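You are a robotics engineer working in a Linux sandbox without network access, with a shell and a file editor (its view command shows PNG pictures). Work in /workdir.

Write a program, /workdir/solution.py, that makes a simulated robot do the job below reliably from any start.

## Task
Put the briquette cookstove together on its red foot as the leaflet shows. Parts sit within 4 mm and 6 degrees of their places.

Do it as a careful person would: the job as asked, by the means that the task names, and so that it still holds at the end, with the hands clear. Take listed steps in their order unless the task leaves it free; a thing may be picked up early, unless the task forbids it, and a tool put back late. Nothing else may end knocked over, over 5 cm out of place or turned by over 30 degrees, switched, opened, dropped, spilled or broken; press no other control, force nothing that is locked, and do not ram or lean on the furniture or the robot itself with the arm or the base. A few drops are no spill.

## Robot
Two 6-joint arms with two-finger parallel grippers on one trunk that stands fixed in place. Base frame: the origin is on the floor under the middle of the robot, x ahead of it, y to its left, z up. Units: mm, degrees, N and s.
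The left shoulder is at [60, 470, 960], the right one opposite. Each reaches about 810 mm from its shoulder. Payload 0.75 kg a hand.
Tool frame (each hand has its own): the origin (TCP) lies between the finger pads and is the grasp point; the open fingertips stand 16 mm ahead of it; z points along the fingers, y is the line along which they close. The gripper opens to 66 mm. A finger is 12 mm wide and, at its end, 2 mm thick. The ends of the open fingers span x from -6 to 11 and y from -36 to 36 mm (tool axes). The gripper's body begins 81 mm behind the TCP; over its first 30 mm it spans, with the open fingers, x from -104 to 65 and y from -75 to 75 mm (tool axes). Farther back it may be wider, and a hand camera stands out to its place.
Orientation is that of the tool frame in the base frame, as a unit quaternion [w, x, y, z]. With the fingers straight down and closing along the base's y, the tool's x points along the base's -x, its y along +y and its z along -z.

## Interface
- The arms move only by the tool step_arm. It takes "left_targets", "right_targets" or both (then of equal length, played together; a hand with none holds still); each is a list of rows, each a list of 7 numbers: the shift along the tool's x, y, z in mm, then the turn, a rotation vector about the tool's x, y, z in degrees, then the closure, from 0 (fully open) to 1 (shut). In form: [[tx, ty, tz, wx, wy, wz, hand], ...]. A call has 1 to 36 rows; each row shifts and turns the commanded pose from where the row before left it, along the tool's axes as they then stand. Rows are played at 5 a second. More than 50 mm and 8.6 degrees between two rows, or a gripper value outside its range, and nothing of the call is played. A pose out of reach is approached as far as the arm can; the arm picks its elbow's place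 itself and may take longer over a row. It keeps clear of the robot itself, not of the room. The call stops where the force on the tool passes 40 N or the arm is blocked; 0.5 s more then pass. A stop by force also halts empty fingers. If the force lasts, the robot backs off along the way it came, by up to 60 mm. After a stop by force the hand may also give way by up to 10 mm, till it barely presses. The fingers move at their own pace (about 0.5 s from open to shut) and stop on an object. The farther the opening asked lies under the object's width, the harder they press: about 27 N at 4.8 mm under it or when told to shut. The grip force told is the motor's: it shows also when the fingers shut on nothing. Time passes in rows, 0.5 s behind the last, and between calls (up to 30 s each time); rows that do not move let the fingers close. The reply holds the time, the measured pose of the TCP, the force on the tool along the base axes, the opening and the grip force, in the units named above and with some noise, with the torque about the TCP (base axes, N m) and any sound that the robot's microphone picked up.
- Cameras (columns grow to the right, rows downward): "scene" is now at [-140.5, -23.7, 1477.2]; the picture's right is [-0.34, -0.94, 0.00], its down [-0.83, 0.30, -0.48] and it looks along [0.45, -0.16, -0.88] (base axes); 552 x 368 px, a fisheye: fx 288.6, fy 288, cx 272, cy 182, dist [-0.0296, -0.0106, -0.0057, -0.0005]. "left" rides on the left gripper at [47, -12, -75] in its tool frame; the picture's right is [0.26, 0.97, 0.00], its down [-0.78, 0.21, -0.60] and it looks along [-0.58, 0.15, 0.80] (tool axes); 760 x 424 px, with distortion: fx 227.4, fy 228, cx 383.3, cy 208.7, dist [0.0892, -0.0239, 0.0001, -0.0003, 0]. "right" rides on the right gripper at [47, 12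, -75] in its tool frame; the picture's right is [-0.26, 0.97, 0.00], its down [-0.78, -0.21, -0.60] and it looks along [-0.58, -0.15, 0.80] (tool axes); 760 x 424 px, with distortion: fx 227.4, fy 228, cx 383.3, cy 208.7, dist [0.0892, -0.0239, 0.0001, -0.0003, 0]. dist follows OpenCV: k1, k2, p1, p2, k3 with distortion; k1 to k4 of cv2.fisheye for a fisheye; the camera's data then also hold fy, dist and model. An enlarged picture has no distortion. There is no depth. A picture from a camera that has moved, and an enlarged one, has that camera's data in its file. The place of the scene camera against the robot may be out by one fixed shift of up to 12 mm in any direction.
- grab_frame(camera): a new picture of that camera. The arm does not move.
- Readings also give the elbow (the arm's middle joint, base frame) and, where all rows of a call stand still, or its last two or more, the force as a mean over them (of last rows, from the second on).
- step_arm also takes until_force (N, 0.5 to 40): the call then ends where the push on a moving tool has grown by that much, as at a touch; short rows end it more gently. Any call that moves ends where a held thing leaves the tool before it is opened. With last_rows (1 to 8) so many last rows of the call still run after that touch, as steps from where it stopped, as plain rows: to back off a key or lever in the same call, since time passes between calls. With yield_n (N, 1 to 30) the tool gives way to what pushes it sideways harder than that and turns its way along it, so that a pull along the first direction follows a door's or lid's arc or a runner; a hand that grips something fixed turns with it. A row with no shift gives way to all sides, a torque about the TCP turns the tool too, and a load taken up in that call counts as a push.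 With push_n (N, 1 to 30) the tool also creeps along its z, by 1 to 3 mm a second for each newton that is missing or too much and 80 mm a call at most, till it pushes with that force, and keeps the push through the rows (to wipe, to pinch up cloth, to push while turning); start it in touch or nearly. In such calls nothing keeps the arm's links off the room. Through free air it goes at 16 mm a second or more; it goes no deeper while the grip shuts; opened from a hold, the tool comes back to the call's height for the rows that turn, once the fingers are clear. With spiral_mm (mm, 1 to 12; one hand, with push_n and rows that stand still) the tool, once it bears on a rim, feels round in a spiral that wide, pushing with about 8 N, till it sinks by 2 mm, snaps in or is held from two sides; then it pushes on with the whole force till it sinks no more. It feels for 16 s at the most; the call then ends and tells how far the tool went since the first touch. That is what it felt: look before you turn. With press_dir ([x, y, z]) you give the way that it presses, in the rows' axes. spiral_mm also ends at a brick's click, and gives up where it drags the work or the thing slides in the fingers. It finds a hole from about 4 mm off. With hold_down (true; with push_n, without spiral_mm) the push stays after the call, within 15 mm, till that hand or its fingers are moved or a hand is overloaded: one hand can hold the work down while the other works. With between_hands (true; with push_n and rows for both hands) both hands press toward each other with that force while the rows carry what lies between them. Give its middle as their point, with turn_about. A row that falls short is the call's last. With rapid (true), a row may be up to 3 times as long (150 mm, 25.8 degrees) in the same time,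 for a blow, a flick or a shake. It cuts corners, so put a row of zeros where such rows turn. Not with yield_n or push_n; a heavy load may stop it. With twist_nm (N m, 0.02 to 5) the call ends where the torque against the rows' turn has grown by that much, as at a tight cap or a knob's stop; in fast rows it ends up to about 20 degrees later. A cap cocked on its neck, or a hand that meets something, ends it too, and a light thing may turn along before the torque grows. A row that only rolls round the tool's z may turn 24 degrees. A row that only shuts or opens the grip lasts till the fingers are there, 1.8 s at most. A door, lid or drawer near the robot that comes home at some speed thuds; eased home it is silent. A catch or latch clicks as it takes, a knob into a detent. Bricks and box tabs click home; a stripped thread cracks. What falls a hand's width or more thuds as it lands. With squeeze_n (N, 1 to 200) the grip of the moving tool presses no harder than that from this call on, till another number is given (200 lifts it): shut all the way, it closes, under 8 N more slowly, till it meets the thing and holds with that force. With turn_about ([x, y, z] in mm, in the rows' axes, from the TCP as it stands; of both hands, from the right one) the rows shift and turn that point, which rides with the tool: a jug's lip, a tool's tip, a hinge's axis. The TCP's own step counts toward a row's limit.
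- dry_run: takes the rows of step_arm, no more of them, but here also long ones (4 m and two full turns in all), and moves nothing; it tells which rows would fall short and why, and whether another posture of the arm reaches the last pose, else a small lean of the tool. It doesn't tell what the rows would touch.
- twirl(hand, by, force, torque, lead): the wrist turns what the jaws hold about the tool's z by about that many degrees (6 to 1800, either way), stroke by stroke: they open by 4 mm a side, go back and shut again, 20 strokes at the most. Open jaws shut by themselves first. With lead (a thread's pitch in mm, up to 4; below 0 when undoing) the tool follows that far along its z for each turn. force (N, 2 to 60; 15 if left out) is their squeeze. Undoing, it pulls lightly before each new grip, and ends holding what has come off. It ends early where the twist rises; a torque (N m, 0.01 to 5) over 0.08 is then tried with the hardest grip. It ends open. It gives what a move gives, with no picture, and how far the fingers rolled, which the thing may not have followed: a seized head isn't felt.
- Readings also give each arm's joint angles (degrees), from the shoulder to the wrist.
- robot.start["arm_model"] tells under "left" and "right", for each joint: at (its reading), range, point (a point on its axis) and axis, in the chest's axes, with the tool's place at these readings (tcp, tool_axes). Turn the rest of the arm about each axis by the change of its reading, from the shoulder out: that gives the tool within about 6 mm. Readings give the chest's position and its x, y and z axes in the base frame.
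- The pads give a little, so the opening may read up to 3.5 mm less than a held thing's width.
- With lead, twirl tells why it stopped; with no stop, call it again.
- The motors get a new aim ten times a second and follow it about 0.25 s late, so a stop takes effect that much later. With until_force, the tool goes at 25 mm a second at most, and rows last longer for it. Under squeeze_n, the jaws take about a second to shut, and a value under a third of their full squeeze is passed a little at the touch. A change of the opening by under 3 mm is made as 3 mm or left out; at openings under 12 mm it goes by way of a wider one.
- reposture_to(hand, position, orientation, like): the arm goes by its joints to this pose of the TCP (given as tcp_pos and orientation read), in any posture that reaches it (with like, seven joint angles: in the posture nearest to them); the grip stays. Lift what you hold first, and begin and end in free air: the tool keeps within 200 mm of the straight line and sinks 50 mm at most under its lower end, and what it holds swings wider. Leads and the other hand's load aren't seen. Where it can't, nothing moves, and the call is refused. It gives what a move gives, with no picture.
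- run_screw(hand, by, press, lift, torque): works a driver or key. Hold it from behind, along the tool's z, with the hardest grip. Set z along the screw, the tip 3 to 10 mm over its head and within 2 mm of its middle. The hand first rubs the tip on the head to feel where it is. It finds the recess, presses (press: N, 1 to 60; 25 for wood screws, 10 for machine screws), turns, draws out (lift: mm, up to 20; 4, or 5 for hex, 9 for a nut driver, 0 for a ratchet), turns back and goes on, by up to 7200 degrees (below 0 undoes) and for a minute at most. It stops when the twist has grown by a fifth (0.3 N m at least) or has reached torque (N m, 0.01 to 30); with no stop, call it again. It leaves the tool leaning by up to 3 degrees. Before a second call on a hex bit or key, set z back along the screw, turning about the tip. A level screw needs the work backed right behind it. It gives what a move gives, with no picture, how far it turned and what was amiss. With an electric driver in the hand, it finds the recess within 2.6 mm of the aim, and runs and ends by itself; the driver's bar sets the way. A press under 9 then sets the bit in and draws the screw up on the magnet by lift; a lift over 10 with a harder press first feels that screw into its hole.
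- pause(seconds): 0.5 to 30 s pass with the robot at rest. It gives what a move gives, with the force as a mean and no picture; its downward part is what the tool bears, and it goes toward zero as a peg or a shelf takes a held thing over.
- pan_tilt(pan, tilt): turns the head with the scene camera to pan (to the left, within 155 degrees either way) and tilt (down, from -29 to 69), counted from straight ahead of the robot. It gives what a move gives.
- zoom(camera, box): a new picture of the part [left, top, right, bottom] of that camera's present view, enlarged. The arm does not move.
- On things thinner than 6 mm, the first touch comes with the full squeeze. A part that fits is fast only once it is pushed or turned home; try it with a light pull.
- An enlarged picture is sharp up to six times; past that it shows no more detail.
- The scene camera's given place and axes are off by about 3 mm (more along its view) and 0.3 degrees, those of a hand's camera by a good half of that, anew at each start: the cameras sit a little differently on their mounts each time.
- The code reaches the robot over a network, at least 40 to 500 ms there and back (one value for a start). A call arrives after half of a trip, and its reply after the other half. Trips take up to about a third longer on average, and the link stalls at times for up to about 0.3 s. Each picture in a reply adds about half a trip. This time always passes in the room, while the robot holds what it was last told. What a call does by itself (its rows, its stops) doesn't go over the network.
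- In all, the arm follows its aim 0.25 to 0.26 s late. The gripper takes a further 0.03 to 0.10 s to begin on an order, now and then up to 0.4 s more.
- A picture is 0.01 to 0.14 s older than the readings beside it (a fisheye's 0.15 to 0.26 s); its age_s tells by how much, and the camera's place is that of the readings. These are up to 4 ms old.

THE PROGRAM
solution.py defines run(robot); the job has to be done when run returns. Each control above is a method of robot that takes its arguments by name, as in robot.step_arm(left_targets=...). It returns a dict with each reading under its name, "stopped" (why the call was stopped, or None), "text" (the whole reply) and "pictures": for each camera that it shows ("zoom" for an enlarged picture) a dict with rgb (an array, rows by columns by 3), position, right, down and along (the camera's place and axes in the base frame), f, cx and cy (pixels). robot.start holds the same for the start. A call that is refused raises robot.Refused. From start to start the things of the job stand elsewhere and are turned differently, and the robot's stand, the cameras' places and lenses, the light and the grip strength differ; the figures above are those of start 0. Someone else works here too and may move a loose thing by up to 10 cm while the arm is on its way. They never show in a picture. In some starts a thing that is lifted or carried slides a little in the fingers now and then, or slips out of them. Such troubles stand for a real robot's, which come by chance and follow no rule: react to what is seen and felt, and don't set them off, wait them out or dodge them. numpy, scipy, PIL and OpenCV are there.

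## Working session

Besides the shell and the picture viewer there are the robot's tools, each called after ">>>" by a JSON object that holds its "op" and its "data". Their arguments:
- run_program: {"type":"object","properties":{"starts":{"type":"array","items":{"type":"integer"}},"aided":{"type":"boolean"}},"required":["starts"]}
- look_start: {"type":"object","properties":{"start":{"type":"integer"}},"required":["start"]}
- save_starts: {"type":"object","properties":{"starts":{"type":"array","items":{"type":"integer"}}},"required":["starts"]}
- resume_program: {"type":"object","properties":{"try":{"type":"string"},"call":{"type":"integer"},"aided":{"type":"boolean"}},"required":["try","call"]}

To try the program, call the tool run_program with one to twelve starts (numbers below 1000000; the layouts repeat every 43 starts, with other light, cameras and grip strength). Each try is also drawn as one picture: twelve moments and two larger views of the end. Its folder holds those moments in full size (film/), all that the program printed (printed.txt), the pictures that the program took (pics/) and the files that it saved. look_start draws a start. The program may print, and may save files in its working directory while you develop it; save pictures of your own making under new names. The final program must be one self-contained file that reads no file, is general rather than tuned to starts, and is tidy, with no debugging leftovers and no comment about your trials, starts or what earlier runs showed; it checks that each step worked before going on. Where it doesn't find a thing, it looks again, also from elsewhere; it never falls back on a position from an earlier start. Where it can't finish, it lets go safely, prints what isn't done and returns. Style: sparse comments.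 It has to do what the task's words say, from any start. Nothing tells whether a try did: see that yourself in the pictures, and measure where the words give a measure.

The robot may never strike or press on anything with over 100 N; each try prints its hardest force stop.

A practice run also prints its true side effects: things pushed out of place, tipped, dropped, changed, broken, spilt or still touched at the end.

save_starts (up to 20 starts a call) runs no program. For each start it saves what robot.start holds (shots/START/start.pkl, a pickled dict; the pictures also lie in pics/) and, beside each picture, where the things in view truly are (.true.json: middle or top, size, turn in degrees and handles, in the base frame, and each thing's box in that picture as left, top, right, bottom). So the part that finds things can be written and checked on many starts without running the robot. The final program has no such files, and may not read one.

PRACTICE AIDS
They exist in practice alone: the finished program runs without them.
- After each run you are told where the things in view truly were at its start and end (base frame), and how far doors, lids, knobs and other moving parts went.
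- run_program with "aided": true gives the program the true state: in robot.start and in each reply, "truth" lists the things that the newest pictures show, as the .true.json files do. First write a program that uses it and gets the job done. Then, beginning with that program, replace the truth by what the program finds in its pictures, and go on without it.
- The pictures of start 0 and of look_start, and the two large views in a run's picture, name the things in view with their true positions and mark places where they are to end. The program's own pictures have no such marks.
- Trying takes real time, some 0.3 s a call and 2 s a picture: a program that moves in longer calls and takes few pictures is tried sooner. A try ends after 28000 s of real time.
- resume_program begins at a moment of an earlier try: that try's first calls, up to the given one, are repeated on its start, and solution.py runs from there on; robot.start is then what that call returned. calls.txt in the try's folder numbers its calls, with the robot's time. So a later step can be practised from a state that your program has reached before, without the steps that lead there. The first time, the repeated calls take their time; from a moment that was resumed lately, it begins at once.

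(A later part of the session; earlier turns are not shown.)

View /workdir/runs/024_start1/film.png

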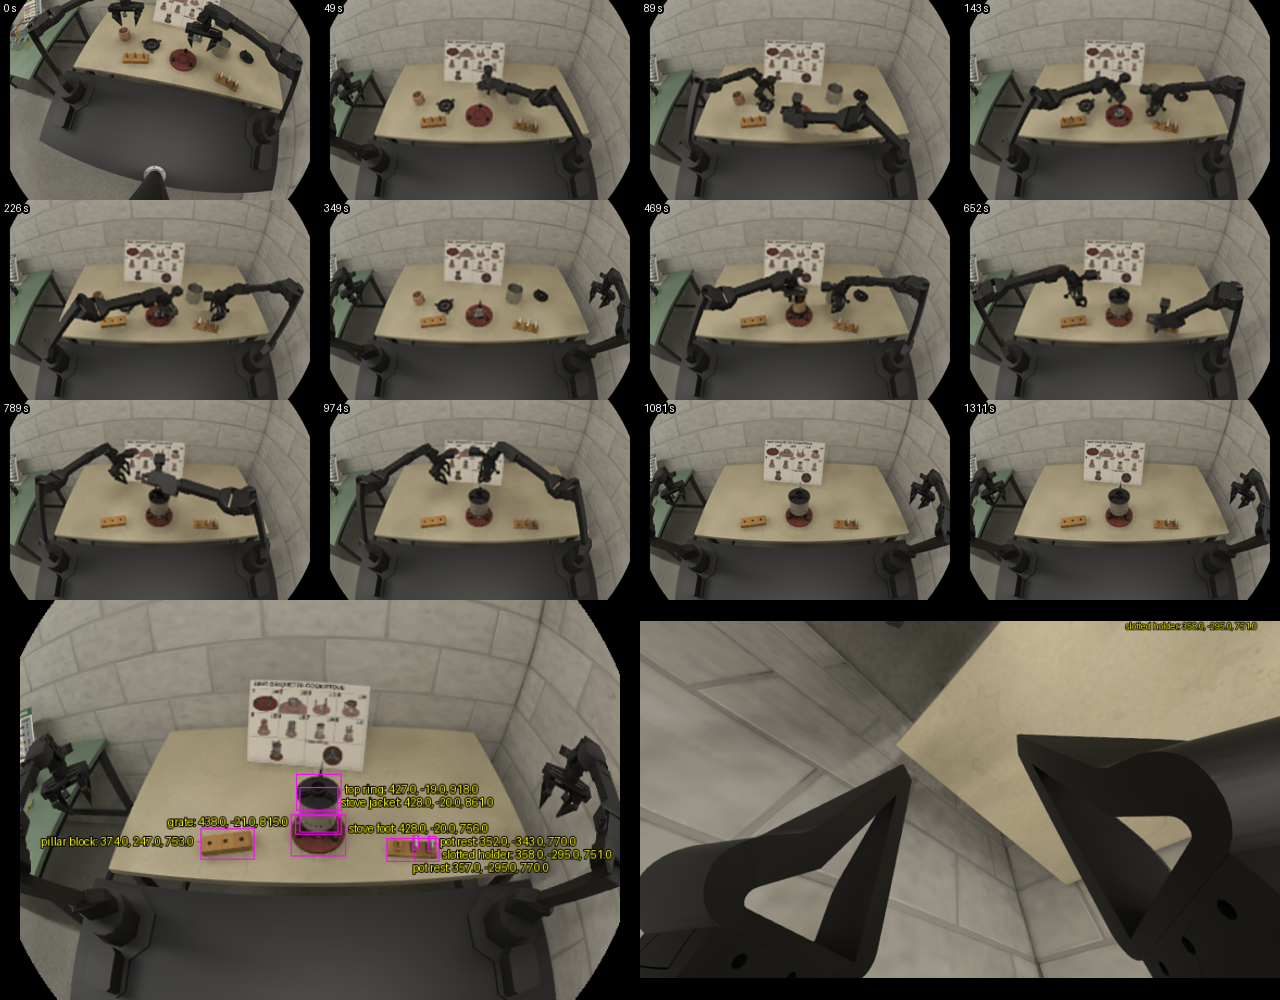

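```bash
cd /workdir && awk '$1>=420' runs/024_start1/log.txt | grep -v "look[0-9]" | cut -c1-170 | head -220
```

```text
421  655 held [ 0.2  0.  -0.6  0.1  0.4  0.1] 5.0
427  676 align [-2.   2.3 32.1] 0.31
431  679 align [-0.9  1.3 25.8] 0.19
440  689 align [-0.1 -0.7 16.5] 0.29
441  692    down [ 0.8 -0.5 15.2] [ 7.6 12.6  1.4]
442  693    down [ 0.1 -0.6 10.6] [ 8.8 14.2  1.6]
443  694    down [-0.5 -0.1  2.6] [-0.8 -0.7 -0.8]
444  695    down [-0.2  0.2  1. ] [-0.1  1.7  2.6]
445  696    down [ 0.   0.4 -0.7] [1.2 1.9 4.4]
447  696 align [-0.1  0.4  0.1] 0.12
452  703 released rest [ 0.3 -0.2  0.1  0.  -0.3  0. ] 0.94
455  703 plan right rest 3.1 width 42 low 28 tilt 27.0
464  728 at grip [ 0.1 -0.3 -0.6]
466  731 STOPPED stopped in row 5 (right hand): the held thing left the tool; the commanded pose is now the measured one
466  731 TROUBLE the right arm was stopped in row 5 (right hand): the held thing left the tool; the commanded pose is now the measured one
477  749 find rest [ 374.6 -251.   743.     6.7  124.1  124.1] 0.66 188.0
478  749 find rest [ 353.8 -248.4  743.     9.   122.9  122.9] 0.58 190.0
479  749 find rest [ 380.4 -220.3  743.    73.7  -61.9  -61.9] 0.0 179.0
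480  749 find holder [ 361.7 -284.9  740.    -0.     0.    -6.3] 0.9 111.0
483  749 plan right rest 1.99 width 6 low 24 tilt 45.0
490  773 at grip [-0.1 -0.7 -0.7]
493  777 held [ 1.6  0.1 -0.5  0.2 -1.   0.3] 5.0
497  784 align [-1.1  1.2 38.7] 1.05
502  789 align [-1.3  0.8 23.6] 0.37
505  792 align [-1.6  0.4 17.8] 0.6
508  796    down [ 0.   0.6 12.6] [2.6 4.  2.5]
509  798    down [0.3 0.4 9.8] [2.2 2.1 1.7]
510  799    down [ 0.  -0.   7.2] [2.1 3.6 2.3]
511  800    down [ 0.1 -0.4  4.8] [ 0.1 -0.7  1.7]
512  801    down [-0.6 -0.6  1.1] [ -5.5 -11.2  -1.5]
513  802    down [ 0.  -0.4 -0.5] [-3.5 -6.6 -0.7]
515  802 align [-0.3 -0.2  0.3] 0.58
520  809 released rest [-0.1 -0.2 -0.  -0.1 -0.2  0. ] 0.91
523  809 plan right rest 1.99 width 6 low 24 tilt 45.0
532  823 at grip [-0.5 -0.2  0.4]
535  827 held [ 1.7  0.  -0.7  0.2 -0.9  0.4] 5.0
538  829 align [-3.4  0.8 39.2] 1.24
543  834 align [-0.6  0.9 25.1] 0.13
547  838 align [-0.4 -0.5 16.6] 0.09
548  841    down [ 0.5 -0.4 14. ] [1.2 1.8 3.2]
549  842    down [ 0.9 -0.5  8.6] [1.7 3.1 2. ]
550  843    down [-0.2 -0.9  6.1] [-0.9 -1.3  1.8]
551  844    down [0.6 0.7 5.3] [-0.7 -1.7  2.3]
552  846    down [0.9 0.6 3.3] [3.  5.4 6.1]
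553  847    down [1.  0.5 3.3] [ 0.4 -0.7  5. ]
554  848    down [0.9 0.6 3.3] [2.8 4.4 8.6]
556  848 align [-0.   0.5  0.1] 0.18
561  854 released rest [-0.   0.2  0.   0.  -0.3  0.2] 0.92
564  854 plan right rest 1.99 width 6 low 24 tilt 45.0
572  868 at grip [0.4 0.3 2.1]
575  872 held [ 2.4 -0.  -0.6  0.  -1.5  0.4] 5.0
578  873 align [-1.9  0.8 40.8] 1.01
582  877 align [-1.2 -0.4 25. ] 0.22
586  881 align [-0.1  0.4 18.5] 0.17
587  884    down [ 0.5 -0.6 13.9] [1.4 2.2 2. ]
588  885    down [ 0.7 -0.3  8.8] [0.7 3.3 2.9]
589  886    down [ 0.3 -0.   6.1] [2.2 1.7 2.8]
590  887    down [0.3 0.2 4.7] [2.1 1.3 2.8]
591  888    down [0.2 0.  2.7] [2.5 2.2 3.3]
592  890    down [ 0.3  0.2 -0.5] [1.  0.3 3. ]
594  890 align [-0.1  0.5  0.2] 0.17
599  897 released rest [-0.   0.3 -0.1  0.2 -0.2 -0.2] 0.91
602  897 plan right rest 1.98 width 42 low 28 tilt 27.0
610  920 at grip [ 0.3 -0.5  2.7]
613  924 held [ 1.1 -0.8 -0.7  0.4 -1.8 -0.3] 41.0
616  926 align [-2.1  2.1 38.4] 0.4
620  930 align [-1.3  1.3 26.2] 0.58
627  938 align [-1.2  2.1 17. ] 0.24
629  942    down [ 0.9  0.3 11.8] [2.  2.3 3.1]
630  943    down [ 0.5 -1.3  4.8] [3.9 4.1 2.8]
631  944    down [ 1.  -0.3  3.5] [ 0.8 -0.2  2.3]
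632  945    down [ 0.6 -0.3  0.9] [ 2.2 -0.1  1.8]
633  946    down [ 0.7  0.2 -0.7] [6.7 4.  7.8]
635  946 align [ 0.1  0.8 -0.2] 0.11
640  953 released rest [-0.1 -0.1  0.   0.  -0.2 -0.4] 0.86
643  953 plan right rest 1.92 width 42 low 28 tilt 27.0
652  967 at grip [-1.   0.2 -1.3]
655  971 held [ 2.2 -1.1 -0.5  0.8 -3.5  0.2] 41.2
658  974 align [-1.7  2.5 39.9] 0.04
662  978 align [-1.4  1.4 25.9] 0.49
666  982 align [-0.3  1.3 17.3] 0.11
667  984    down [ 1.  -0.2 14.7] [14.5 11.2  1.7]
668  986    down [-0.7  0.5 11.9] [9.2 7.9 2.3]
669  987    down [ 0.8  0.5 10.2] [4.8 2.5 6.6]
670  988    down [ 0.9 -0.7  8. ] [1.5 0.9 3.3]
671  989    down [ 0.  -0.3  3.5] [3.7 1.7 3.4]
672  991    down [ 0.2 -0.4 -0.1] [3.5 2.1 3.5]
674  991 align [-0.1  0.3  0.2] 0.87
679  997 released rest [ 0.2 -0.   0.   0.1 -0.3 -0.2] 0.87
682  997 plan right rest 1.88 width 42 low 28 tilt 27.0
690 1014 at grip [ 0.4 -0.1 -0.1]
693 1018 held [ 0.3 -0.5 -0.7  0.5 -0.5 -0.4] 41.0
696 1020 align [-0.4  0.7 38.4] 0.22
700 1024 align [-1.9  1.7 23.2] 0.51
705 1029 align [-1.9  1.1 16.4] 0.44
707 1033    down [ 0.9 -0.1 12.5] [13.8 12.   2.1]
708 1034    down [ 0.9  0.3 11.2] [ 7.8  6.9 -0.3]
709 1035    down [ 0.1  0.4 11.1] [4.4 2.  7.1]
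710 1036    down [ 0.8 -0.8  6.4] [-3.9 -3.9  0.8]
711 1038    down [ 0.8 -1.   2.3] [1.6 1.1 2.8]
712 1039    down [ 1.   0.3 -0.6] [4.7 1.1 6.6]
714 1039 align [ 0.1  0.6 -0.2] 0.13
719 1045 released rest [ 0.  -0.  -0.1  0.  -0.1 -1. ] 0.88
722 1045 plan right rest 1.95 width 42 low 28 tilt 27.0
731 1060 at grip [-0.7 -0.3 -1.1]
733 1064 STOPPED stopped in row 5 (right hand): the held thing left the tool; the commanded pose is now the measured one
733 1064 TROUBLE the right arm was stopped in row 5 (right hand): the held thing left the tool; the commanded pose is now the measured one
747 1081 plan right rest 1.97 width 6 low 24 tilt 45.0
755 1100 at grip [ 0.6 -1.1 -0.3]
758 1104 held [ 1.3  0.  -0.6  0.1 -0.8  0.4] 5.0
762 1111 align [-0.4  0.7 41.2] 0.38
767 1117 align [-1.1  1.  26.4] 0.63
771 1120 align [-1.1  0.4 17.3] 0.13
772 1123    down [-0.8  0.7 13.7] [1.8 3.  2.7]
773 1124    down [ 0.4  0.6 12.3] [1.3 1.5 2. ]
774 1125    down [ 0.6 -0.4  9.2] [0.9 2.9 3.6]
775 1126    down [ 0.  -0.4  4.2] [-0.8 -1.9  0.9]
776 1128    down [ 0.3 -0.4  1.9] [-4.6 -9.5 -0.8]
777 1129    down [ 0.1 -0.4 -0.5] [-5.1 -9.  -0.4]
779 1129 align [-0.2 -0.1  0.2] 0.33
784 1136 released rest [ 0.1 -0.2  0.1 -0.1 -0.3  0.2] 0.9
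787 1136 plan right rest 1.9 width 42 low 28 tilt 27.0
796 1157 at grip [-0.1  0.   2.3]
799 1161 held [ 0.7 -0.1 -0.7  0.5 -1.1 -0.3] 41.0
802 1163 align [-1.5  1.5 38. ] 0.24
806 1167 align [-0.9  1.2 27. ] 0.51
813 1175 align [-0.1  1.6 17.5] 0.3
815 1178    down [-0.6  2.2 13.6] [1.  3.2 3.5]
816 1180    down [-0.4  2.3 12. ] [-3.  -1.3  3.6]
817 1181    down [-0.1  1.9 12. ] [1.5 0.8 8.6]
818 1182    down [ 0.5  2.1 11.9] [ 6.9  7.3 14.6]
820 1182 align [-1.6  3.6 13. ] 0.36
821 1186    wiggled
823 1186 align [-1.7  3.  13.1] 0.95
829 1193 align [-0.6  1.  24. ] 0.08
833 1197 align [-1.6  1.6 18.9] 0.73
838 1205    down [-0.8  0.8 14.8] [12.  11.2  1. ]
839 1206    down [ 0.8  0.2 10.6] [11.7  8.8  4.5]
840 1207    down [ 0.7 -0.8  6.2] [4.1 3.  3.9]
841 1209    down [ 0.3 -0.8  4.1] [-0.3 -1.7  2.4]
842 1210    down [-0.2  0.3  2. ] [ 1.8 -0.2  4.1]
843 1211    down [ 0.3  0.6 -0.7] [ 1.8 -0.1  4.8]
845 1211 align [-0.   0.5 -0. ] 0.16
850 1217 released rest [ 0.   0.1 -0.  -0.1 -0.2 -0.9] 0.86
853 1217 plan right rest 1.89 width 42 low 28 tilt 27.0
861 1231 at grip [0.2 0.6 2.8]
864 1234 held [ 0.4 -0.7 -0.9  0.3 -0.9 -0.1] 41.0
867 1236 align [-1.6  2.1 38.9] 0.28
871 1241 align [-1.2  0.8 27.3] 0.59
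877 1247 align [-1.1  2.1 16.8] 0.22
882 1255    down [ 0.5  0.5 15. ] [10.5  9.5  2.8]
883 1256    down [ 0.3  0.3 13.2] [6.7 5.3 2.4]
884 1257    down [ 0.4 -1.1  5.4] [-9.  -8.4 -3.1]
885 1258    down [ 1.  -0.   4.5] [1.2 0.1 3. ]
886 1260    down [ 0.8  0.1 -0.3] [3.7 1.1 4.2]
888 1260 align [-0.1  0.5  0.1] 0.52
893 1266 released rest [ 0.   0.1  0.   0.  -0.2 -0.5] 0.85
896 1266 plan right rest 1.91 width 42 low 28 tilt 27.0
905 1291 at grip [-1.1  0.  -1.6]
907 1295 STOPPED stopped in row 7 (right hand): the held thing left the tool; the commanded pose is now the measured one
907 1295 TROUBLE the right arm was stopped in row 7 (right hand): the held thing left the tool; the commanded pose is now the measured one
907 1295 Traceback (most recent call last):
  File "solution.py", line 1892, in run
    job.work()
    ~~~~~~~~^^
  File "solution.py", line 1863, in work
    raise trouble or Trouble('no grip on the %s serves' % step)
  File "solution.py", line 1853, in work
    {'foot': self.set_foot, 'check': self.inspect}.get(step, lambda: self.fit_part(step))()
    ~~~~~~~~~~~~~~~~~~~~~~~~~~~~~~~~~~~~~~~~~~~~~~~~~~~~~~~~~~~~~~~~~~~~~~~~~~~~~~~~~~~~~^^
  File "solution.py", line 1853, in <lambda>
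    {'foot': self.set_foot, 'check': self.inspect}.get(step, lambda: self.fit_part(step))()
                                                                     ~~~~~~~~~~~~~^^^^^^
  File "solution.py", line 1799, in fit_part
    self.pick(plan)
    ~~~~~~~~~^^^^^^
  File "solution.py", line 1480, in pick
    arm.lift(42)
    ~~~~~~~~^^^^
  File "solution.py", line 905, in lift
    self.straight(goal)
    ~~~~~~~~~~~~~^^^^^^
  File "solution.py", line 899, in straight
    self.play([self.reach(start @ screw(step * (i + 1) / n)) for i in range(n)], pace)
    ~~~~~~~~~^^^^^^^^^^^^^^^^^^^^^^^^^^^^^^^^^^^^^^^^^^^^^^^^^^^^^^^^^^^^^^^^^^^^^^^^^
  File "solution.py", line 1942, in _logged_play
    out = _play(self, way, *a, **k)
  File "solution.py", line 886, in play
    self.send(rows + [np.zeros(6)])
    ~~~~~~~~~^^^^^^^^^^^^^^^^^^^^^^
  File "solution.py", line 868, in send
    raise Trouble('the %s arm was %s' % (self.name, reply['stopped']))
<run_path>.Trouble: the right arm was stopped in row 7 (right hand): the held thing left the tool; the commanded pose is now the measured one
912 1311 left [ 0.9 -0.5 -0.  -1.8 -0.1 -1.9 -2.2 11.9  1.4] [ 2.4  0.  -0.7 -0.1 -0.2 -0.2] [-0.9  0.8 -0.3  1.1 -0.4 -0.9]
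912 1311 right [ 0.3  0.3 -0.2  0.2 -0.2  1.8  5.3  7.4  1.9] [ 1.1  2.   2.3 -0.2 -0.1  0. ] [ 1.2 -0.  -0.6 -1.1  0.5  1.3]
912 1311 foot [430.4  -8.3 740.    0.    0.   -7.2]
912 1311 ring [429.8  -7.3 904.1   0.2   0.1 112.7]
912 1311 block [373.7 261.3 740.    0.    0.   10.9]
912 1311 pillar [490.3 -15.7 754.5  -0.   -0.1  52.3]
912 1311 pillar [393.7 -56.2 754.8   0.3   0.1  52.9]
912 1311 pillar [406.8  47.6 754.8   0.2   0.3  -7.1]
912 1311 liner [431.7  -8.4 811.4   0.3  -0.2   4.6]
912 1311 jacket [431.   -7.6 811.8   0.2  -0.1 -22.5]
912 1311 cup [429.8  -8.9 754.   -0.1   0.  -37.3]
912 1311 grate [431.   -8.7 806.8   0.   -0.2 112.5]
912 1311 rest [ 374.8 -251.1  743.     6.7  124.1  124.1]
912 1311 holder [ 361.8 -285.   740.    -0.     0.    -6.3]
912 1311 rest [ 361.7 -285.1  750.    -0.    -0.1   -6.6]
912 1311 rest [ 264.  -579.8  987.3  -14.4   27.9 -115.1]
912 1311 real 2049.06 cpu 136.13
```

```bash
cd /workdir && awk '$1>=405 && $1<=462' runs/024_start59/log.txt | cut -c1-190 | head -90; grep -n "find ring" runs/024_start59/log.txt | head -3
```

```text
408  595    look091 jacket [6.0, 5.4] |r 0.99/118 d1.1,0.6|l 0.97/247 d1.3,0.7 all 0.92 m0.95 firm 0.92
408  595    look092 jacket [8.2, 7.9] |r 0.99/118 d1.0,0.5|l 0.97/246 d0.3,0.6 all 0.93 m0.95 firm 0.92
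408  595 released jacket [-0.5  0.5  0.8  0.1 -0.1 -1.2] 0.95
411  595 TROUBLE the ring has been moved
420  609 plan right ring 2.2 width 44 low 18 tilt 45.0
422  616    look093 ring [6.2] |r 0.99/119 d5.6,0.3 all 0.99 m0.99 firm 0.88
425  619    look094 ring [1.4] |r 1.00/113 d0.4,0.1 all 1.00 m1.00 firm 0.87
428  624 at grip [ 0.7 -0.   1.8]
429  625 draw in 587.07 [17.1  0.2 -3. ] 7.51
433  632    look095 ring [7.5] |r 0.99/116 d1.5,0.6 all 0.99 m0.99 firm 0.95
433  632 held [ 0.6 -1.1 -0.5 -0.2 -0.3  0.4] 43.6
433  632 TROUBLE there is no clear way for the right hand
435  634    look096 ring [0.7] |r 0.99/114 d0.0,0.0 all 0.99 m0.99 firm 0.95
435  634 held [ 0.6 -1.2 -0.5 -0.2 -0.3  0.5] 43.6
436  642 STOPPED stopped in row 32 (right hand): the held thing left the tool; the commanded pose is now the measured one
436  642 TROUBLE the right arm was stopped in row 32 (right hand): the held thing left the tool; the commanded pose is now the measured one
446  650 find ring [579.3 755.8 740.   -0.    0.  136.3] 0.0 110.1
447  650 find ring [804.3 753.1 740.    0.    0.   29.9] 0.0 112.6
448  650 find ring [804.7 753.4 740.   -0.   -0.   40.9] 0.0 114.7
451  660 find ring [402.1 748.3 740.   -0.    0.   37.4] 0.0 78.7
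452  660 find ring [402.4 751.6 740.   -0.    0.  -21.3] 0.0 74.1
453  660 find ring [402.2 748.2 740.   -0.   -0.   51.5] 0.0 78.3
457  672 find ring [ 492.8 -745.2  740.     0.    -0.     1.8] 0.0 96.6
458  672 find ring [ 492.3 -742.6  740.     0.    -0.   146. ] 0.0 102.0
459  672 find ring [ 446.6 -742.6  740.     0.     0.    73.7] 0.0 100.8
460  682 TROUBLE a place is out of the left arm's reach
5: 12   12 find ring [ 725.6 -402.7  740.    -0.     0.    90.5] 0.69 173.0
6: 13   12 find ring [ 725.4 -402.6  740.     0.    -0.    90.5] 0.7 173.0
7: 14   12 find ring [ 725.3 -402.6  740.    -0.     0.   -29.6] 0.68 174.0
```

View /workdir/runs/024_start59/film.png

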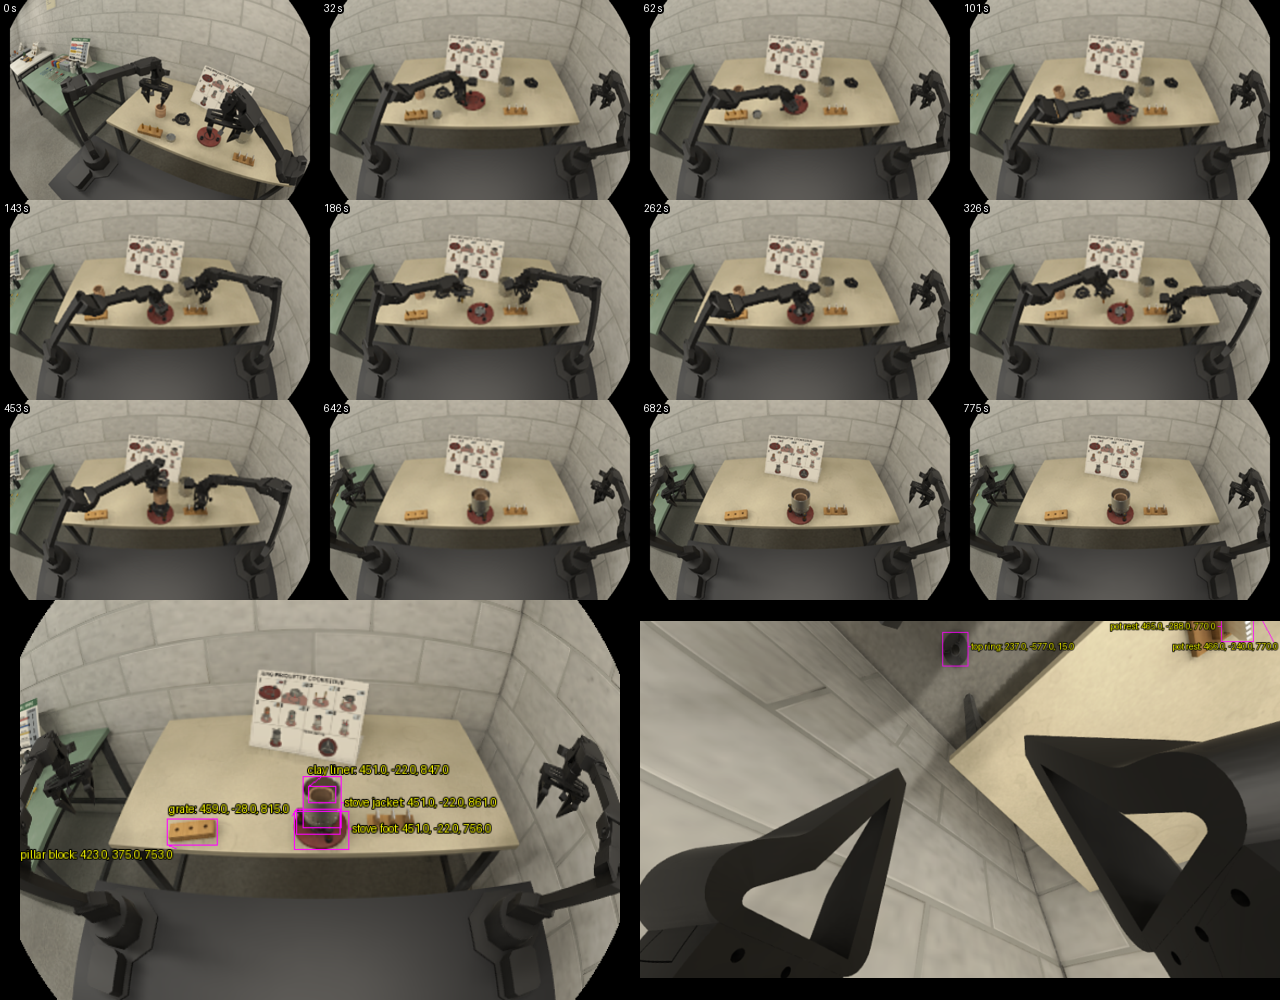

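```bash
cd /workdir && awk '$1>=140 && $1<=230' runs/024_start62/log.txt | cut -c1-190 | head -70; echo; awk '$1>=370 && $1<=545' runs/024_start51/log.txt | cut -c1-190 | head -110
```

```text
142  182 plan left pillar 1.18 width 12 low 30 tilt 27.0
145  196    look029 pillar [6.6] |l 1.00/66 d2.5,0.2 all 0.99 m1.00 firm 0.97
148  198    look030 pillar [2.1] |l 0.97/68 d0.4,0.1 all 0.99 m0.98 firm 0.88
153  205 at grip [0.5 1.  0.1]
156  208    look031 pillar [6.1] |l 0.97/102 d0.9,0.3 all 0.98 m0.98 firm 0.93
156  208 held [-0.   0.4  0.8  0.3  0.1  0. ] 10.7
162  230    look032 pillar+foot [2.2, 4.6] |l 0.96/102 d0.1,0.2|r 0.40/80 d1.3,0.3|l 1.00/28 d1.1,0.2|r 0.24/103 d0.8,0.2 all 0.54 m0.07 firm 0.26 0.09
162  230    look033 foot [9.0] |l 1.00/28 d2.3,1.1 all 0.40 m0.70 firm 1.00
162  230    look034 foot [11.6] |r 0.25/102 d2.1,0.3 all 0.53 m-0.03 firm 0.07
162  230    look035 pillar+foot [17.2, 20.6] |l 0.96/102 d1.0,0.3|r 0.38/78 d1.7,0.5|l 1.00/28 d0.5,0.5|r 0.24/103 d1.8,0.1 all 0.54 m0.07 firm 0.25 0.09
162  230    look036 pillar+foot [18.6, 21.7] |l 0.93/103 d7.1,11.7|r 0.11/63 d6.7,11.6|l 1.00/28 d0.3,0.4|r 0.24/103 d1.0,0.2 all 0.52 m0.06 firm 0.15 0.09
162  230    look037 pillar+foot [20.0, 22.9] |l 0.69/106 d3.5,4.8|r 0.08/76 d2.7,4.4|l 1.00/26 d0.4,0.4|r 0.25/99 d2.1,0.3 all 0.49 m0.05 firm 0.10 0.09
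162  230    look038 pillar+foot [15.9, 19.6] |l 0.86/102 d6.4,1.1|r 0.38/78 d5.5,1.6|l 1.00/28 d1.9,0.8|r 0.25/102 d1.3,0.2 all 0.53 m0.06 firm 0.27 0.08
162  230 TROUBLE the foot is not seen where it should be
164  251    look039 pillar [2.2] |l 0.98/101 d0.2,0.2 all 0.72 m0.85 firm 0.95
167  251 TROUBLE the jacket has been moved
169  253    look040 pillar [1.8] |l 0.99/101 d0.1,0.0 all 0.74 m0.87 firm 0.97
172  253 TROUBLE the jacket has been moved
174  256    look041 pillar [1.6] |l 0.99/101 d0.0,0.0 all 0.74 m0.87 firm 0.97
177  256 TROUBLE the jacket has been moved
179  258    look042 pillar [1.6] |l 0.98/102 d0.0,0.0 all 0.75 m0.87 firm 0.96
182  258 TROUBLE the jacket has been moved
184  260    look043 pillar [1.5] |l 0.99/102 d0.0,0.0 all 0.75 m0.87 firm 0.98
187  260 TROUBLE the jacket has been moved
187  260 Traceback (most recent call last):
192  279    look044 pillar+block [2.0, 35.4] |l 0.95/102 d0.3,0.2|r 0.93/14 d3.2,0.6|l 1.00/87 d1.5,0.7|r 0.72/102 d2.0,0.4 all 0.94 m0.89 firm 0.86 0.68
192  279 align [-3.1 -0.6 45.7] 0.36
197  284    look045 pillar+block [2.0, 2.9] |l 0.96/103 d0.3,0.3|r 1.00/46 d1.0,0.3|l 1.00/73 d0.2,0.0|r 0.86/125 d0.9,0.1 all 0.95 m0.93 firm 0.92 0.76
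197  284 align [-0.1 -1.2 28. ] 0.36
205  291    look046 pillar+block [2.0, 2.8] |l 0.98/102 d0.2,0.0|r 1.00/50 d0.5,0.1|l 1.00/69 d0.4,0.2|r 0.89/129 d0.3,0.2 all 0.96 m0.95 firm 0.96 0.79
205  291 align [ 0.2  0.6 19.2] 0.25
206  293    down [ 1.1 -1.  17.5] [ 0.2 -2.6  3.5]
207  294    down [ 1.1  0.1 14.8] [ 1.3 -0.8  3.2]
208  295    down [-1.3  0.5 10.1] [-3.6  3.3  2.1]
209  296    down [-0.6 -0.2  6.3] [-2.9  4.8  3.6]
210  297    down [-0.2 -0.2  2.8] [-3.6  3.3  2.7]
211  298    down [0.7 0.5 0.8] [-3.9  3.9  8.6]
213  298    look047 pillar+block [6.2, 6.5] |l 0.91/64 d0.5,0.9|r 0.95/19 d1.0,0.8|l 0.98/64 d0.6,0.3|r 0.88/114 d0.3,0.4 all 0.92 m0.92 firm 0.89 0.84
213  298 align [1.1 1.  1. ] 1.03
218  304    look048 pillar [3.6, 3.2] |l 1.00/70 d1.1,0.1|r 0.98/45 d0.9,0.2 all 0.96 m0.98 firm 0.89
218  304    look049 pillar [5.3, 5.1] |l 1.00/70 d0.7,0.5|r 0.98/44 d0.6,0.5 all 0.96 m0.98 firm 0.90
218  304 released pillar [ 0.8  0.3  0.4 -0.1 -0.1  0.5] 0.98
220  317 left [ 1.4 -0.  -0.  -3.8  1.6 -2.7  5.9  9.1  2. ] [ 1.1 -1.1 -1.9  0.2  0.1  0.1] [-0.8  0.2 -0.6  0.8  0.2 -0.8]
220  317 right [ 0.6  0.3 -0.7 -0.7 -1.4 -5.8 -1.3 -0.1  1.6] [-0.   2.6 -0.9  0.2  0.1  0.1] [ 0.7 -0.4  0.1 -0.8 -0.2  0.7]
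220  317 foot [427.1 -16.6 740.    0.    0.  -16.9]
220  317 grate [542.6 205.1 740.   -0.   -0.   39.4]
220  317 ring [ 529.6 -341.1  740.     0.    -0.    54.4]
220  317 block [333.1 301.5 740.   -0.    0.    4.2]
220  317 pillar [337.5 254.  746.4  -0.1  -0.1   4.8]
220  317 pillar [333.1 301.9 746.   -0.1   0.2   4.3]
220  317 pillar [329.4 350.1 746.    0.2   0.2   4.2]
220  317 holder [ 370.9 -313.6  740.    -0.    -0.   -15.6]
220  317 rest [ 357.6 -359.9  750.     0.4    0.4  -15.5]
220  317 rest [ 370.9 -313.7  750.     0.2    0.2  -15.5]
220  317 rest [ 383.7 -267.4  750.    -0.2    0.8  -15.4]
220  317 liner [661.9 377.6 740.    0.    0.    0. ]
220  317 jacket [ 512.6 -185.5  740.    -0.    -0.    -0. ]
220  317 cup [427.1 -15.9 754.2   0.5   0.4 -76.8]
220  317 real 581.22 cpu 53.35

381  594 TROUBLE the right arm is at full stretch
383  597    look082 jacket [4.3] |r 0.36/87 d0.6,0.6 all 0.72 m0.13 firm 0.07
383  597    look083 jacket [32.2] |r 0.57/74 d14.5,7.2 all 0.71 m0.43 firm 0.08
383  597    look084 jacket [33.8] |r 0.86/91 d10.3,1.9 all 0.83 m0.83 firm 0.56
383  597    look085 jacket [35.3] |r 0.91/92 d2.6,1.4 all 0.84 m0.88 firm 0.78
383  597 held [ -2.2   0.6 -19.3   0.5   1.2  -0.4] 2.2
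393  628 STOPPED stopped in row 4 (right hand): the held thing left the tool; the commanded pose is now the measured one
393  628 TROUBLE the right arm was stopped in row 4 (right hand): the held thing left the tool; the commanded pose is now the measured one
396  632 TROUBLE a place is out of the right arm's reach
403  641 find jacket [ 485.1 -768.5  740.     0.     0.     0. ] 0.0 185.0
404  641 find jacket [ 769.2 -819.5  740.     0.     0.     0. ] 0.0 288.0
405  641 find jacket [ 749.  -802.9  740.     0.     0.     0. ] 0.0 288.0
406  641 find holder [ 358.6 -326.1  740.    -0.     0.   166.6] 0.97 105.0
409  648 find jacket [833.2 281.3 740.    0.    0.    0. ] 0.0 249.0
410  648 find jacket [806.3 637.7 740.    0.    0.    0. ] 0.0 207.0
411  648 find jacket [774.3 634.8 740.    0.    0.    0. ] 0.0 211.0
415  657 find jacket [ 547.5 -667.4  740.    -0.    -0.    -0. ] 0.0 198.0
416  657 find jacket [ 547.6 -667.6  740.    -0.    -0.     0. ] 0.0 200.0
417  657 find jacket [ 525.8 -681.   740.     0.    -0.    -0. ] 0.0 253.0
421  667 find jacket [688.5 706.5 740.    0.    0.    0. ] 0.64 59.0
422  667 find jacket [811.2 710.8 740.    0.    0.    0. ] 0.0 173.0
423  667 find jacket [807.6 704.9 740.    0.    0.    0. ] 0.0 169.0
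427  674 TROUBLE the jacket has been moved
432  674 find jacket [ 758.9 -802.5  740.    -0.    -0.    -0. ] 0.0 288.0
433  674 find jacket [732.3 701.9 740.   -0.   -0.   -0. ] 0.0 288.0
434  674 find jacket [ 448.8 -567.8  740.     0.     0.     0. ] 0.0 287.0
437  680 find jacket [345.7 720.4 740.   -0.    0.    0. ] 0.0 246.0
438  680 find jacket [351.3 700.7 740.    0.   -0.   -0. ] 0.0 284.0
439  680 find jacket [488.1 785.9 740.    0.    0.    0. ] 0.0 285.0
443  688 find jacket [ 546.  -668.3  740.    -0.    -0.     0. ] 0.0 222.0
444  688 find jacket [ 545.9 -668.3  740.    -0.     0.     0. ] 0.0 220.0
445  688 find jacket [ 546.2 -668.5  740.     0.     0.    -0. ] 0.0 224.0
449  698 find jacket [821.1 709.9 740.    0.    0.    0. ] 0.0 125.0
450  698 find jacket [690.1 708.9 740.    0.    0.    0. ] 0.61 54.0
451  698 find jacket [785.5 177.3 740.    0.   -0.   -0. ] 0.0 284.0
455  705 TROUBLE the jacket has been moved
460  705 find jacket [732.3 701.6 740.   -0.    0.   -0. ] 0.0 288.0
461  705 find jacket [ 551.4 -665.2  740.     0.    -0.     0. ] 0.0 287.0
462  705 find jacket [ 758.9 -803.   740.    -0.     0.    -0. ] 0.0 288.0
465  712 find jacket [347.7 708.9 740.    0.    0.    0. ] 0.0 275.0
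466  712 find jacket [350.1 699.9 740.    0.    0.    0. ] 0.0 284.0
467  712 find jacket [487.3 785.9 740.    0.    0.    0. ] 0.0 285.0
471  720 find jacket [ 544.2 -666.6  740.     0.     0.     0. ] 0.0 215.0
472  720 find jacket [ 544.5 -666.2  740.    -0.     0.    -0. ] 0.0 215.0
473  720 find jacket [ 500.1 -593.6  740.     0.     0.     0. ] 0.0 282.0
477  730 find jacket [818.9 708.5 740.    0.    0.    0. ] 0.0 128.0
478  730 find jacket [689.  709.1 740.    0.    0.    0. ] 0.65 55.0
479  730 find jacket [694.6  86.1 740.    0.    0.    0. ] 0.0 283.0
483  736 TROUBLE the jacket has been moved
488  736 find jacket [ 515.5 -804.2  740.    -0.    -0.     0. ] 0.0 235.0
489  736 find jacket [ 768.8 -820.1  740.    -0.    -0.     0. ] 0.0 288.0
490  736 find jacket [ 530.9 -669.   740.     0.     0.    -0. ] 0.0 288.0
493  742 find jacket [863.7 248.2 740.   -0.    0.    0. ] 0.0 233.0
494  742 find jacket [344.6 720.4 740.   -0.   -0.    0. ] 0.0 252.0
495  742 find jacket [350.  700.7 740.    0.    0.   -0. ] 0.0 284.0
499  750 find jacket [ 526.7 -679.5  740.     0.     0.     0. ] 0.0 236.0
500  750 find jacket [ 526.7 -679.9  740.     0.     0.    -0. ] 0.0 239.0
501  750 find jacket [ 497.9 -592.7  740.     0.     0.    -0. ] 0.0 243.0
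505  760 find jacket [691.3 709.2 740.    0.    0.   -0. ] 0.62 52.0
506  760 find jacket [810.1 709.9 740.    0.    0.    0. ] 0.0 149.0
507  760 find jacket [785.2 176.6 740.   -0.    0.   -0. ] 0.0 284.0
511  767 TROUBLE the jacket has been moved
516  767 find jacket [ 758.4 -803.3  740.    -0.    -0.     0. ] 0.0 288.0
517  767 find jacket [ 531.  -669.5  740.     0.     0.    -0. ] 0.0 288.0
518  767 find jacket [731.9 701.  740.    0.    0.    0. ] 0.0 288.0
521  773 find jacket [271.7 711.2 740.    0.    0.    0. ] 0.68 88.0
522  773 find jacket [824.9 651.8 740.    0.    0.    0. ] 0.0 184.0
523  773 find jacket [783.8 641.4 740.    0.    0.    0. ] 0.0 285.0
527  779 plan left jacket 2.66 width 3 low 77 tilt 18.0
529  784    look086 jacket [15.1] |l 0.36/136 d30.8,3.3 all 0.36 m-0.06 firm 0.05
529  784    look087 jacket [17.5] |l 0.38/136 d31.7,2.8 all 0.38 m-0.04 firm 0.05
529  784 TROUBLE the jacket is not seen where it should be
537  790 plan left jacket 2.66 width 3 low 77 tilt 18.0
539  797    look088 jacket [16.2] |l 0.38/130 d32.6,3.0 all 0.38 m-0.03 firm 0.05
539  797    look089 jacket [18.4] |l 0.41/104 d45.7,2.2 all 0.41 m0.05 firm 0.19
539  797 TROUBLE the jacket is not seen where it should be
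```

View /workdir/runs/024_start51/film.png

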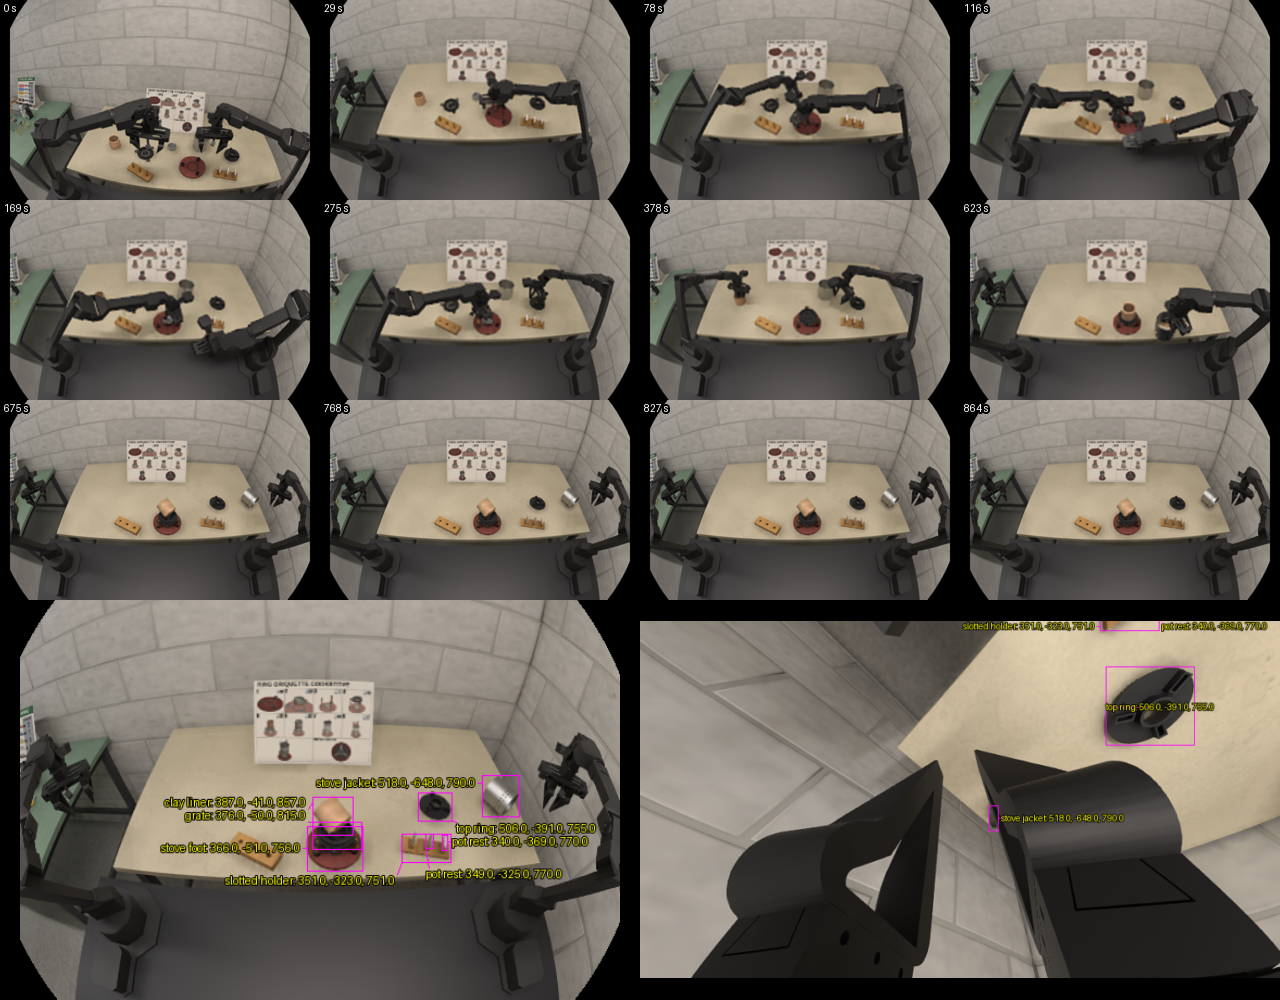

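```bash
cd /workdir && awk '$1>=355 && $1<=396' runs/024_start51/log.txt | cut -c1-190 | head -40; sed -n 365,398p runs/024_start51/calls.txt | cut -c1-220; cat dev/pl3.py; python dev/pl3.py 024_start51 372 396
```

```text
361  455    look075 jacket+grate [5.0, 8.0] |r 0.82/87 d3.8,2.4|l 1.00/64 d4.1,2.5|r 0.00/0 d2.5,0.2|l 0.71/105 d2.0,0.2 all 0.85 m0.71 firm 0.59 0.42
361  455    look076 grate [12.4] |r 0.00/0 d2.8,0.3 all 0.87 m0.24 firm 1.00
361  455    look077 grate [9.9] |l 0.72/105 d2.1,0.2 all 0.84 m0.73 firm 0.48
361  455    look078 jacket+grate [32.2, 34.4] |r 0.74/87 d1.4,0.8|l 0.98/63 d2.1,1.0|r 0.00/0 d2.5,0.4|l 0.71/104 d0.0,0.0 all 0.85 m0.71 firm 0.48 0.42
361  455    look079 jacket+grate [33.8, 35.8] |r 0.67/89 d6.9,1.0|l 0.98/64 d9.0,0.9|r 0.00/0 d2.9,0.2|l 0.71/104 d0.2,0.0 all 0.84 m0.69 firm 0.26 0.42
361  455    look080 jacket+grate [35.3, 37.2] |r 0.69/89 d15.7,1.0|l 0.98/65 d17.9,0.9|r 0.00/0 d3.0,0.2|l 0.71/104 d0.2,0.0 all 0.84 m0.69 firm 0.27 0.42
361  455    look081 jacket+grate [30.8, 33.0] |r 0.60/58 d1.7,2.1|l 0.35/57 d3.0,2.1|r 0.00/0 d2.8,0.3|l 0.71/104 d0.0,0.0 all 0.81 m0.25 firm 0.11 0.42
361  455 align [ 235.9 -117.    98.8] 3.17
381  594 TROUBLE the right arm is at full stretch
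383  597    look082 jacket [4.3] |r 0.36/87 d0.6,0.6 all 0.72 m0.13 firm 0.07
383  597    look083 jacket [32.2] |r 0.57/74 d14.5,7.2 all 0.71 m0.43 firm 0.08
383  597    look084 jacket [33.8] |r 0.86/91 d10.3,1.9 all 0.83 m0.83 firm 0.56
383  597    look085 jacket [35.3] |r 0.91/92 d2.6,1.4 all 0.84 m0.88 firm 0.78
383  597 held [ -2.2   0.6 -19.3   0.5   1.2  -0.4] 2.2
393  628 STOPPED stopped in row 4 (right hand): the held thing left the tool; the commanded pose is now the measured one
393  628 TROUBLE the right arm was stopped in row 4 (right hand): the held thing left the tool; the commanded pose is now the measured one
396  632 TROUBLE a place is out of the right arm's reach
365 510.2 s step_arm
366 517.2 s step_arm
367 525.2 s step_arm
368 532.8 s step_arm
369 533.6 s step_arm
370 541.5 s step_arm
371 549.6 s step_arm
372 550.5 s step_arm
373 558.3 s step_arm
374 566.3 s step_arm
375 567.5 s step_arm
376 570.7 s step_arm
377 578.6 s step_arm
378 581.0 s step_arm
379 583.3 s step_arm
380 591.1 s step_arm
381 594.1 s step_arm
382 596.6 s step_arm
383 596.7 s zoom
384 611.4 s step_arm
385 612.3 s step_arm
386 620.1 s step_arm
387 623.1 s step_arm
388 623.2 s grab_frame
389 623.5 s zoom
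390 623.6 s zoom
391 623.8 s zoom
392 626.5 s step_arm
393 628.0 s step_arm
394 629.2 s step_arm
395 630.3 s step_arm
396 631.8 s step_arm
397 639.9 s step_arm
398 641.3 s step_arm
exec(open('/workdir/dev/load.py').read())
run, a, b = sys.argv[1], int(sys.argv[2]), int(sys.argv[3])
job = restore(sorted(glob.glob('/workdir/runs/%s/snap*' % run))[-1])['job']
np.set_printoptions(precision=1)
for name, call, q0, h0, lag, goal, h, q, _, force in pickle.load(open('/workdir/runs/%s/plays.pkl' % run, 'rb')):
    if a <= call <= b:
        arm = job.left if name == 'left' else job.right
        p0, pg, p = (arm.model(x)[:3, 3] for x in (q0, goal, q))
        print(name[0], call, 'from', p0, 'want', pg - p0, 'got', p - p0, 'lag', lag, 'qerr', q - goal, 'F', force, 'q', q.round())
r 372 from [ 581.6 -221.  1002.4] want [-168.4  131.4   -6.9] got [ 2.7 -1.6 13. ] lag [  4.3  -0.2   6.7   0.1 -12.1  -4.2] qerr [-21.1  17.  -35.3  -2.6  11.1  75.2] F [-7.3 -3.5 -4.8] q [ 29.  53.  15.  -7. 103.  76.]
r 375 from [ 584.3 -222.6 1015.4] want [-171.1  133.    -6.6] got [-1.4 -6.  16.7] lag [  5.4  -1.2   7.7   1.2 -13.1  -5.3] qerr [-21.1  14.8 -31.8  -3.8   8.7  77.8] F [-4.7 -2.4 -2.9] q [ 29.  51.  16.  -8. 104.  79.]
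r 378 from [ 583.  -228.6 1032.1] want [-169.8  138.8   -5.3] got [ -26.8 -101.    20.3] lag [  6.4  -2.3   8.8   2.2 -14.2  -6.3] qerr [-28.3 -11.8  15.6  -7.9 -12.9 103.1] F [-14.1  -5.1  -9.2] q [ 22.  25.  58. -12.  87. 104.]
r 382 from [ 546.5 -257.4 1043.2] want [0. 0. 0.] got [-91.8  28.7 -42.2] lag [ 1.2  3.   3.5 -1.1 -8.9 -1.1] qerr [ 8.5 -8.5 22.1 -0.  -3.1 57.2] F [12.3  9.1  1.5] q [ 38.  25.  69. -12.  90. 175.]
l 384 from [290.1 120.  866.9] want [-11.5 480.7 161.2] got [-13.5 480.9 163.1] lag [-0.1 -0.3 -0.4  0.2  0.3 -0.1] qerr [ 0.9 -0.5  0.  -0.8  0.2  0.9] F [7.5 4.3 1. ] q [ 32. -20. 116.  -6.  85.   1.]
r 387 from [ 456.3 -227.5 1000.8] want [-176.6 -368.5   30.5] got [-260.7   -3.5  -32.8] lag [ 1.2  3.   3.5 -1.1 -8.9 -1.1] qerr [ 95.3  15.2  -1.5  -4.8  -7.3 142.6] F [ 3.   6.9 -0.5] q [ 68.  -7. 118.  -9.  75. 142.]
r 394 from [373.7 -14.9 943.7] want [0. 0. 0.] got [  8.1  12.7 -33. ] lag [ 0.1  1.9  4.5 -0.1 -7.9 -2.1] qerr [ 0.   1.6  3.1  0.  -7.  -2.2] F [1.9 3.3 3.2] q [ 62.  58.  27. -14.  97. 153.]
r 395 from [381.8  -2.1 910.7] want [0. 0. 0.] got [  6.4  10.5 -35. ] lag [ 0.1  1.9  4.5 -0.1 -7.9 -2.1] qerr [ 0.1  1.2  4.3 -0.2 -7.8 -1.8] F [2.3 5.1 3.2] q [ 62.  59.  31. -14.  89. 151.]
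```

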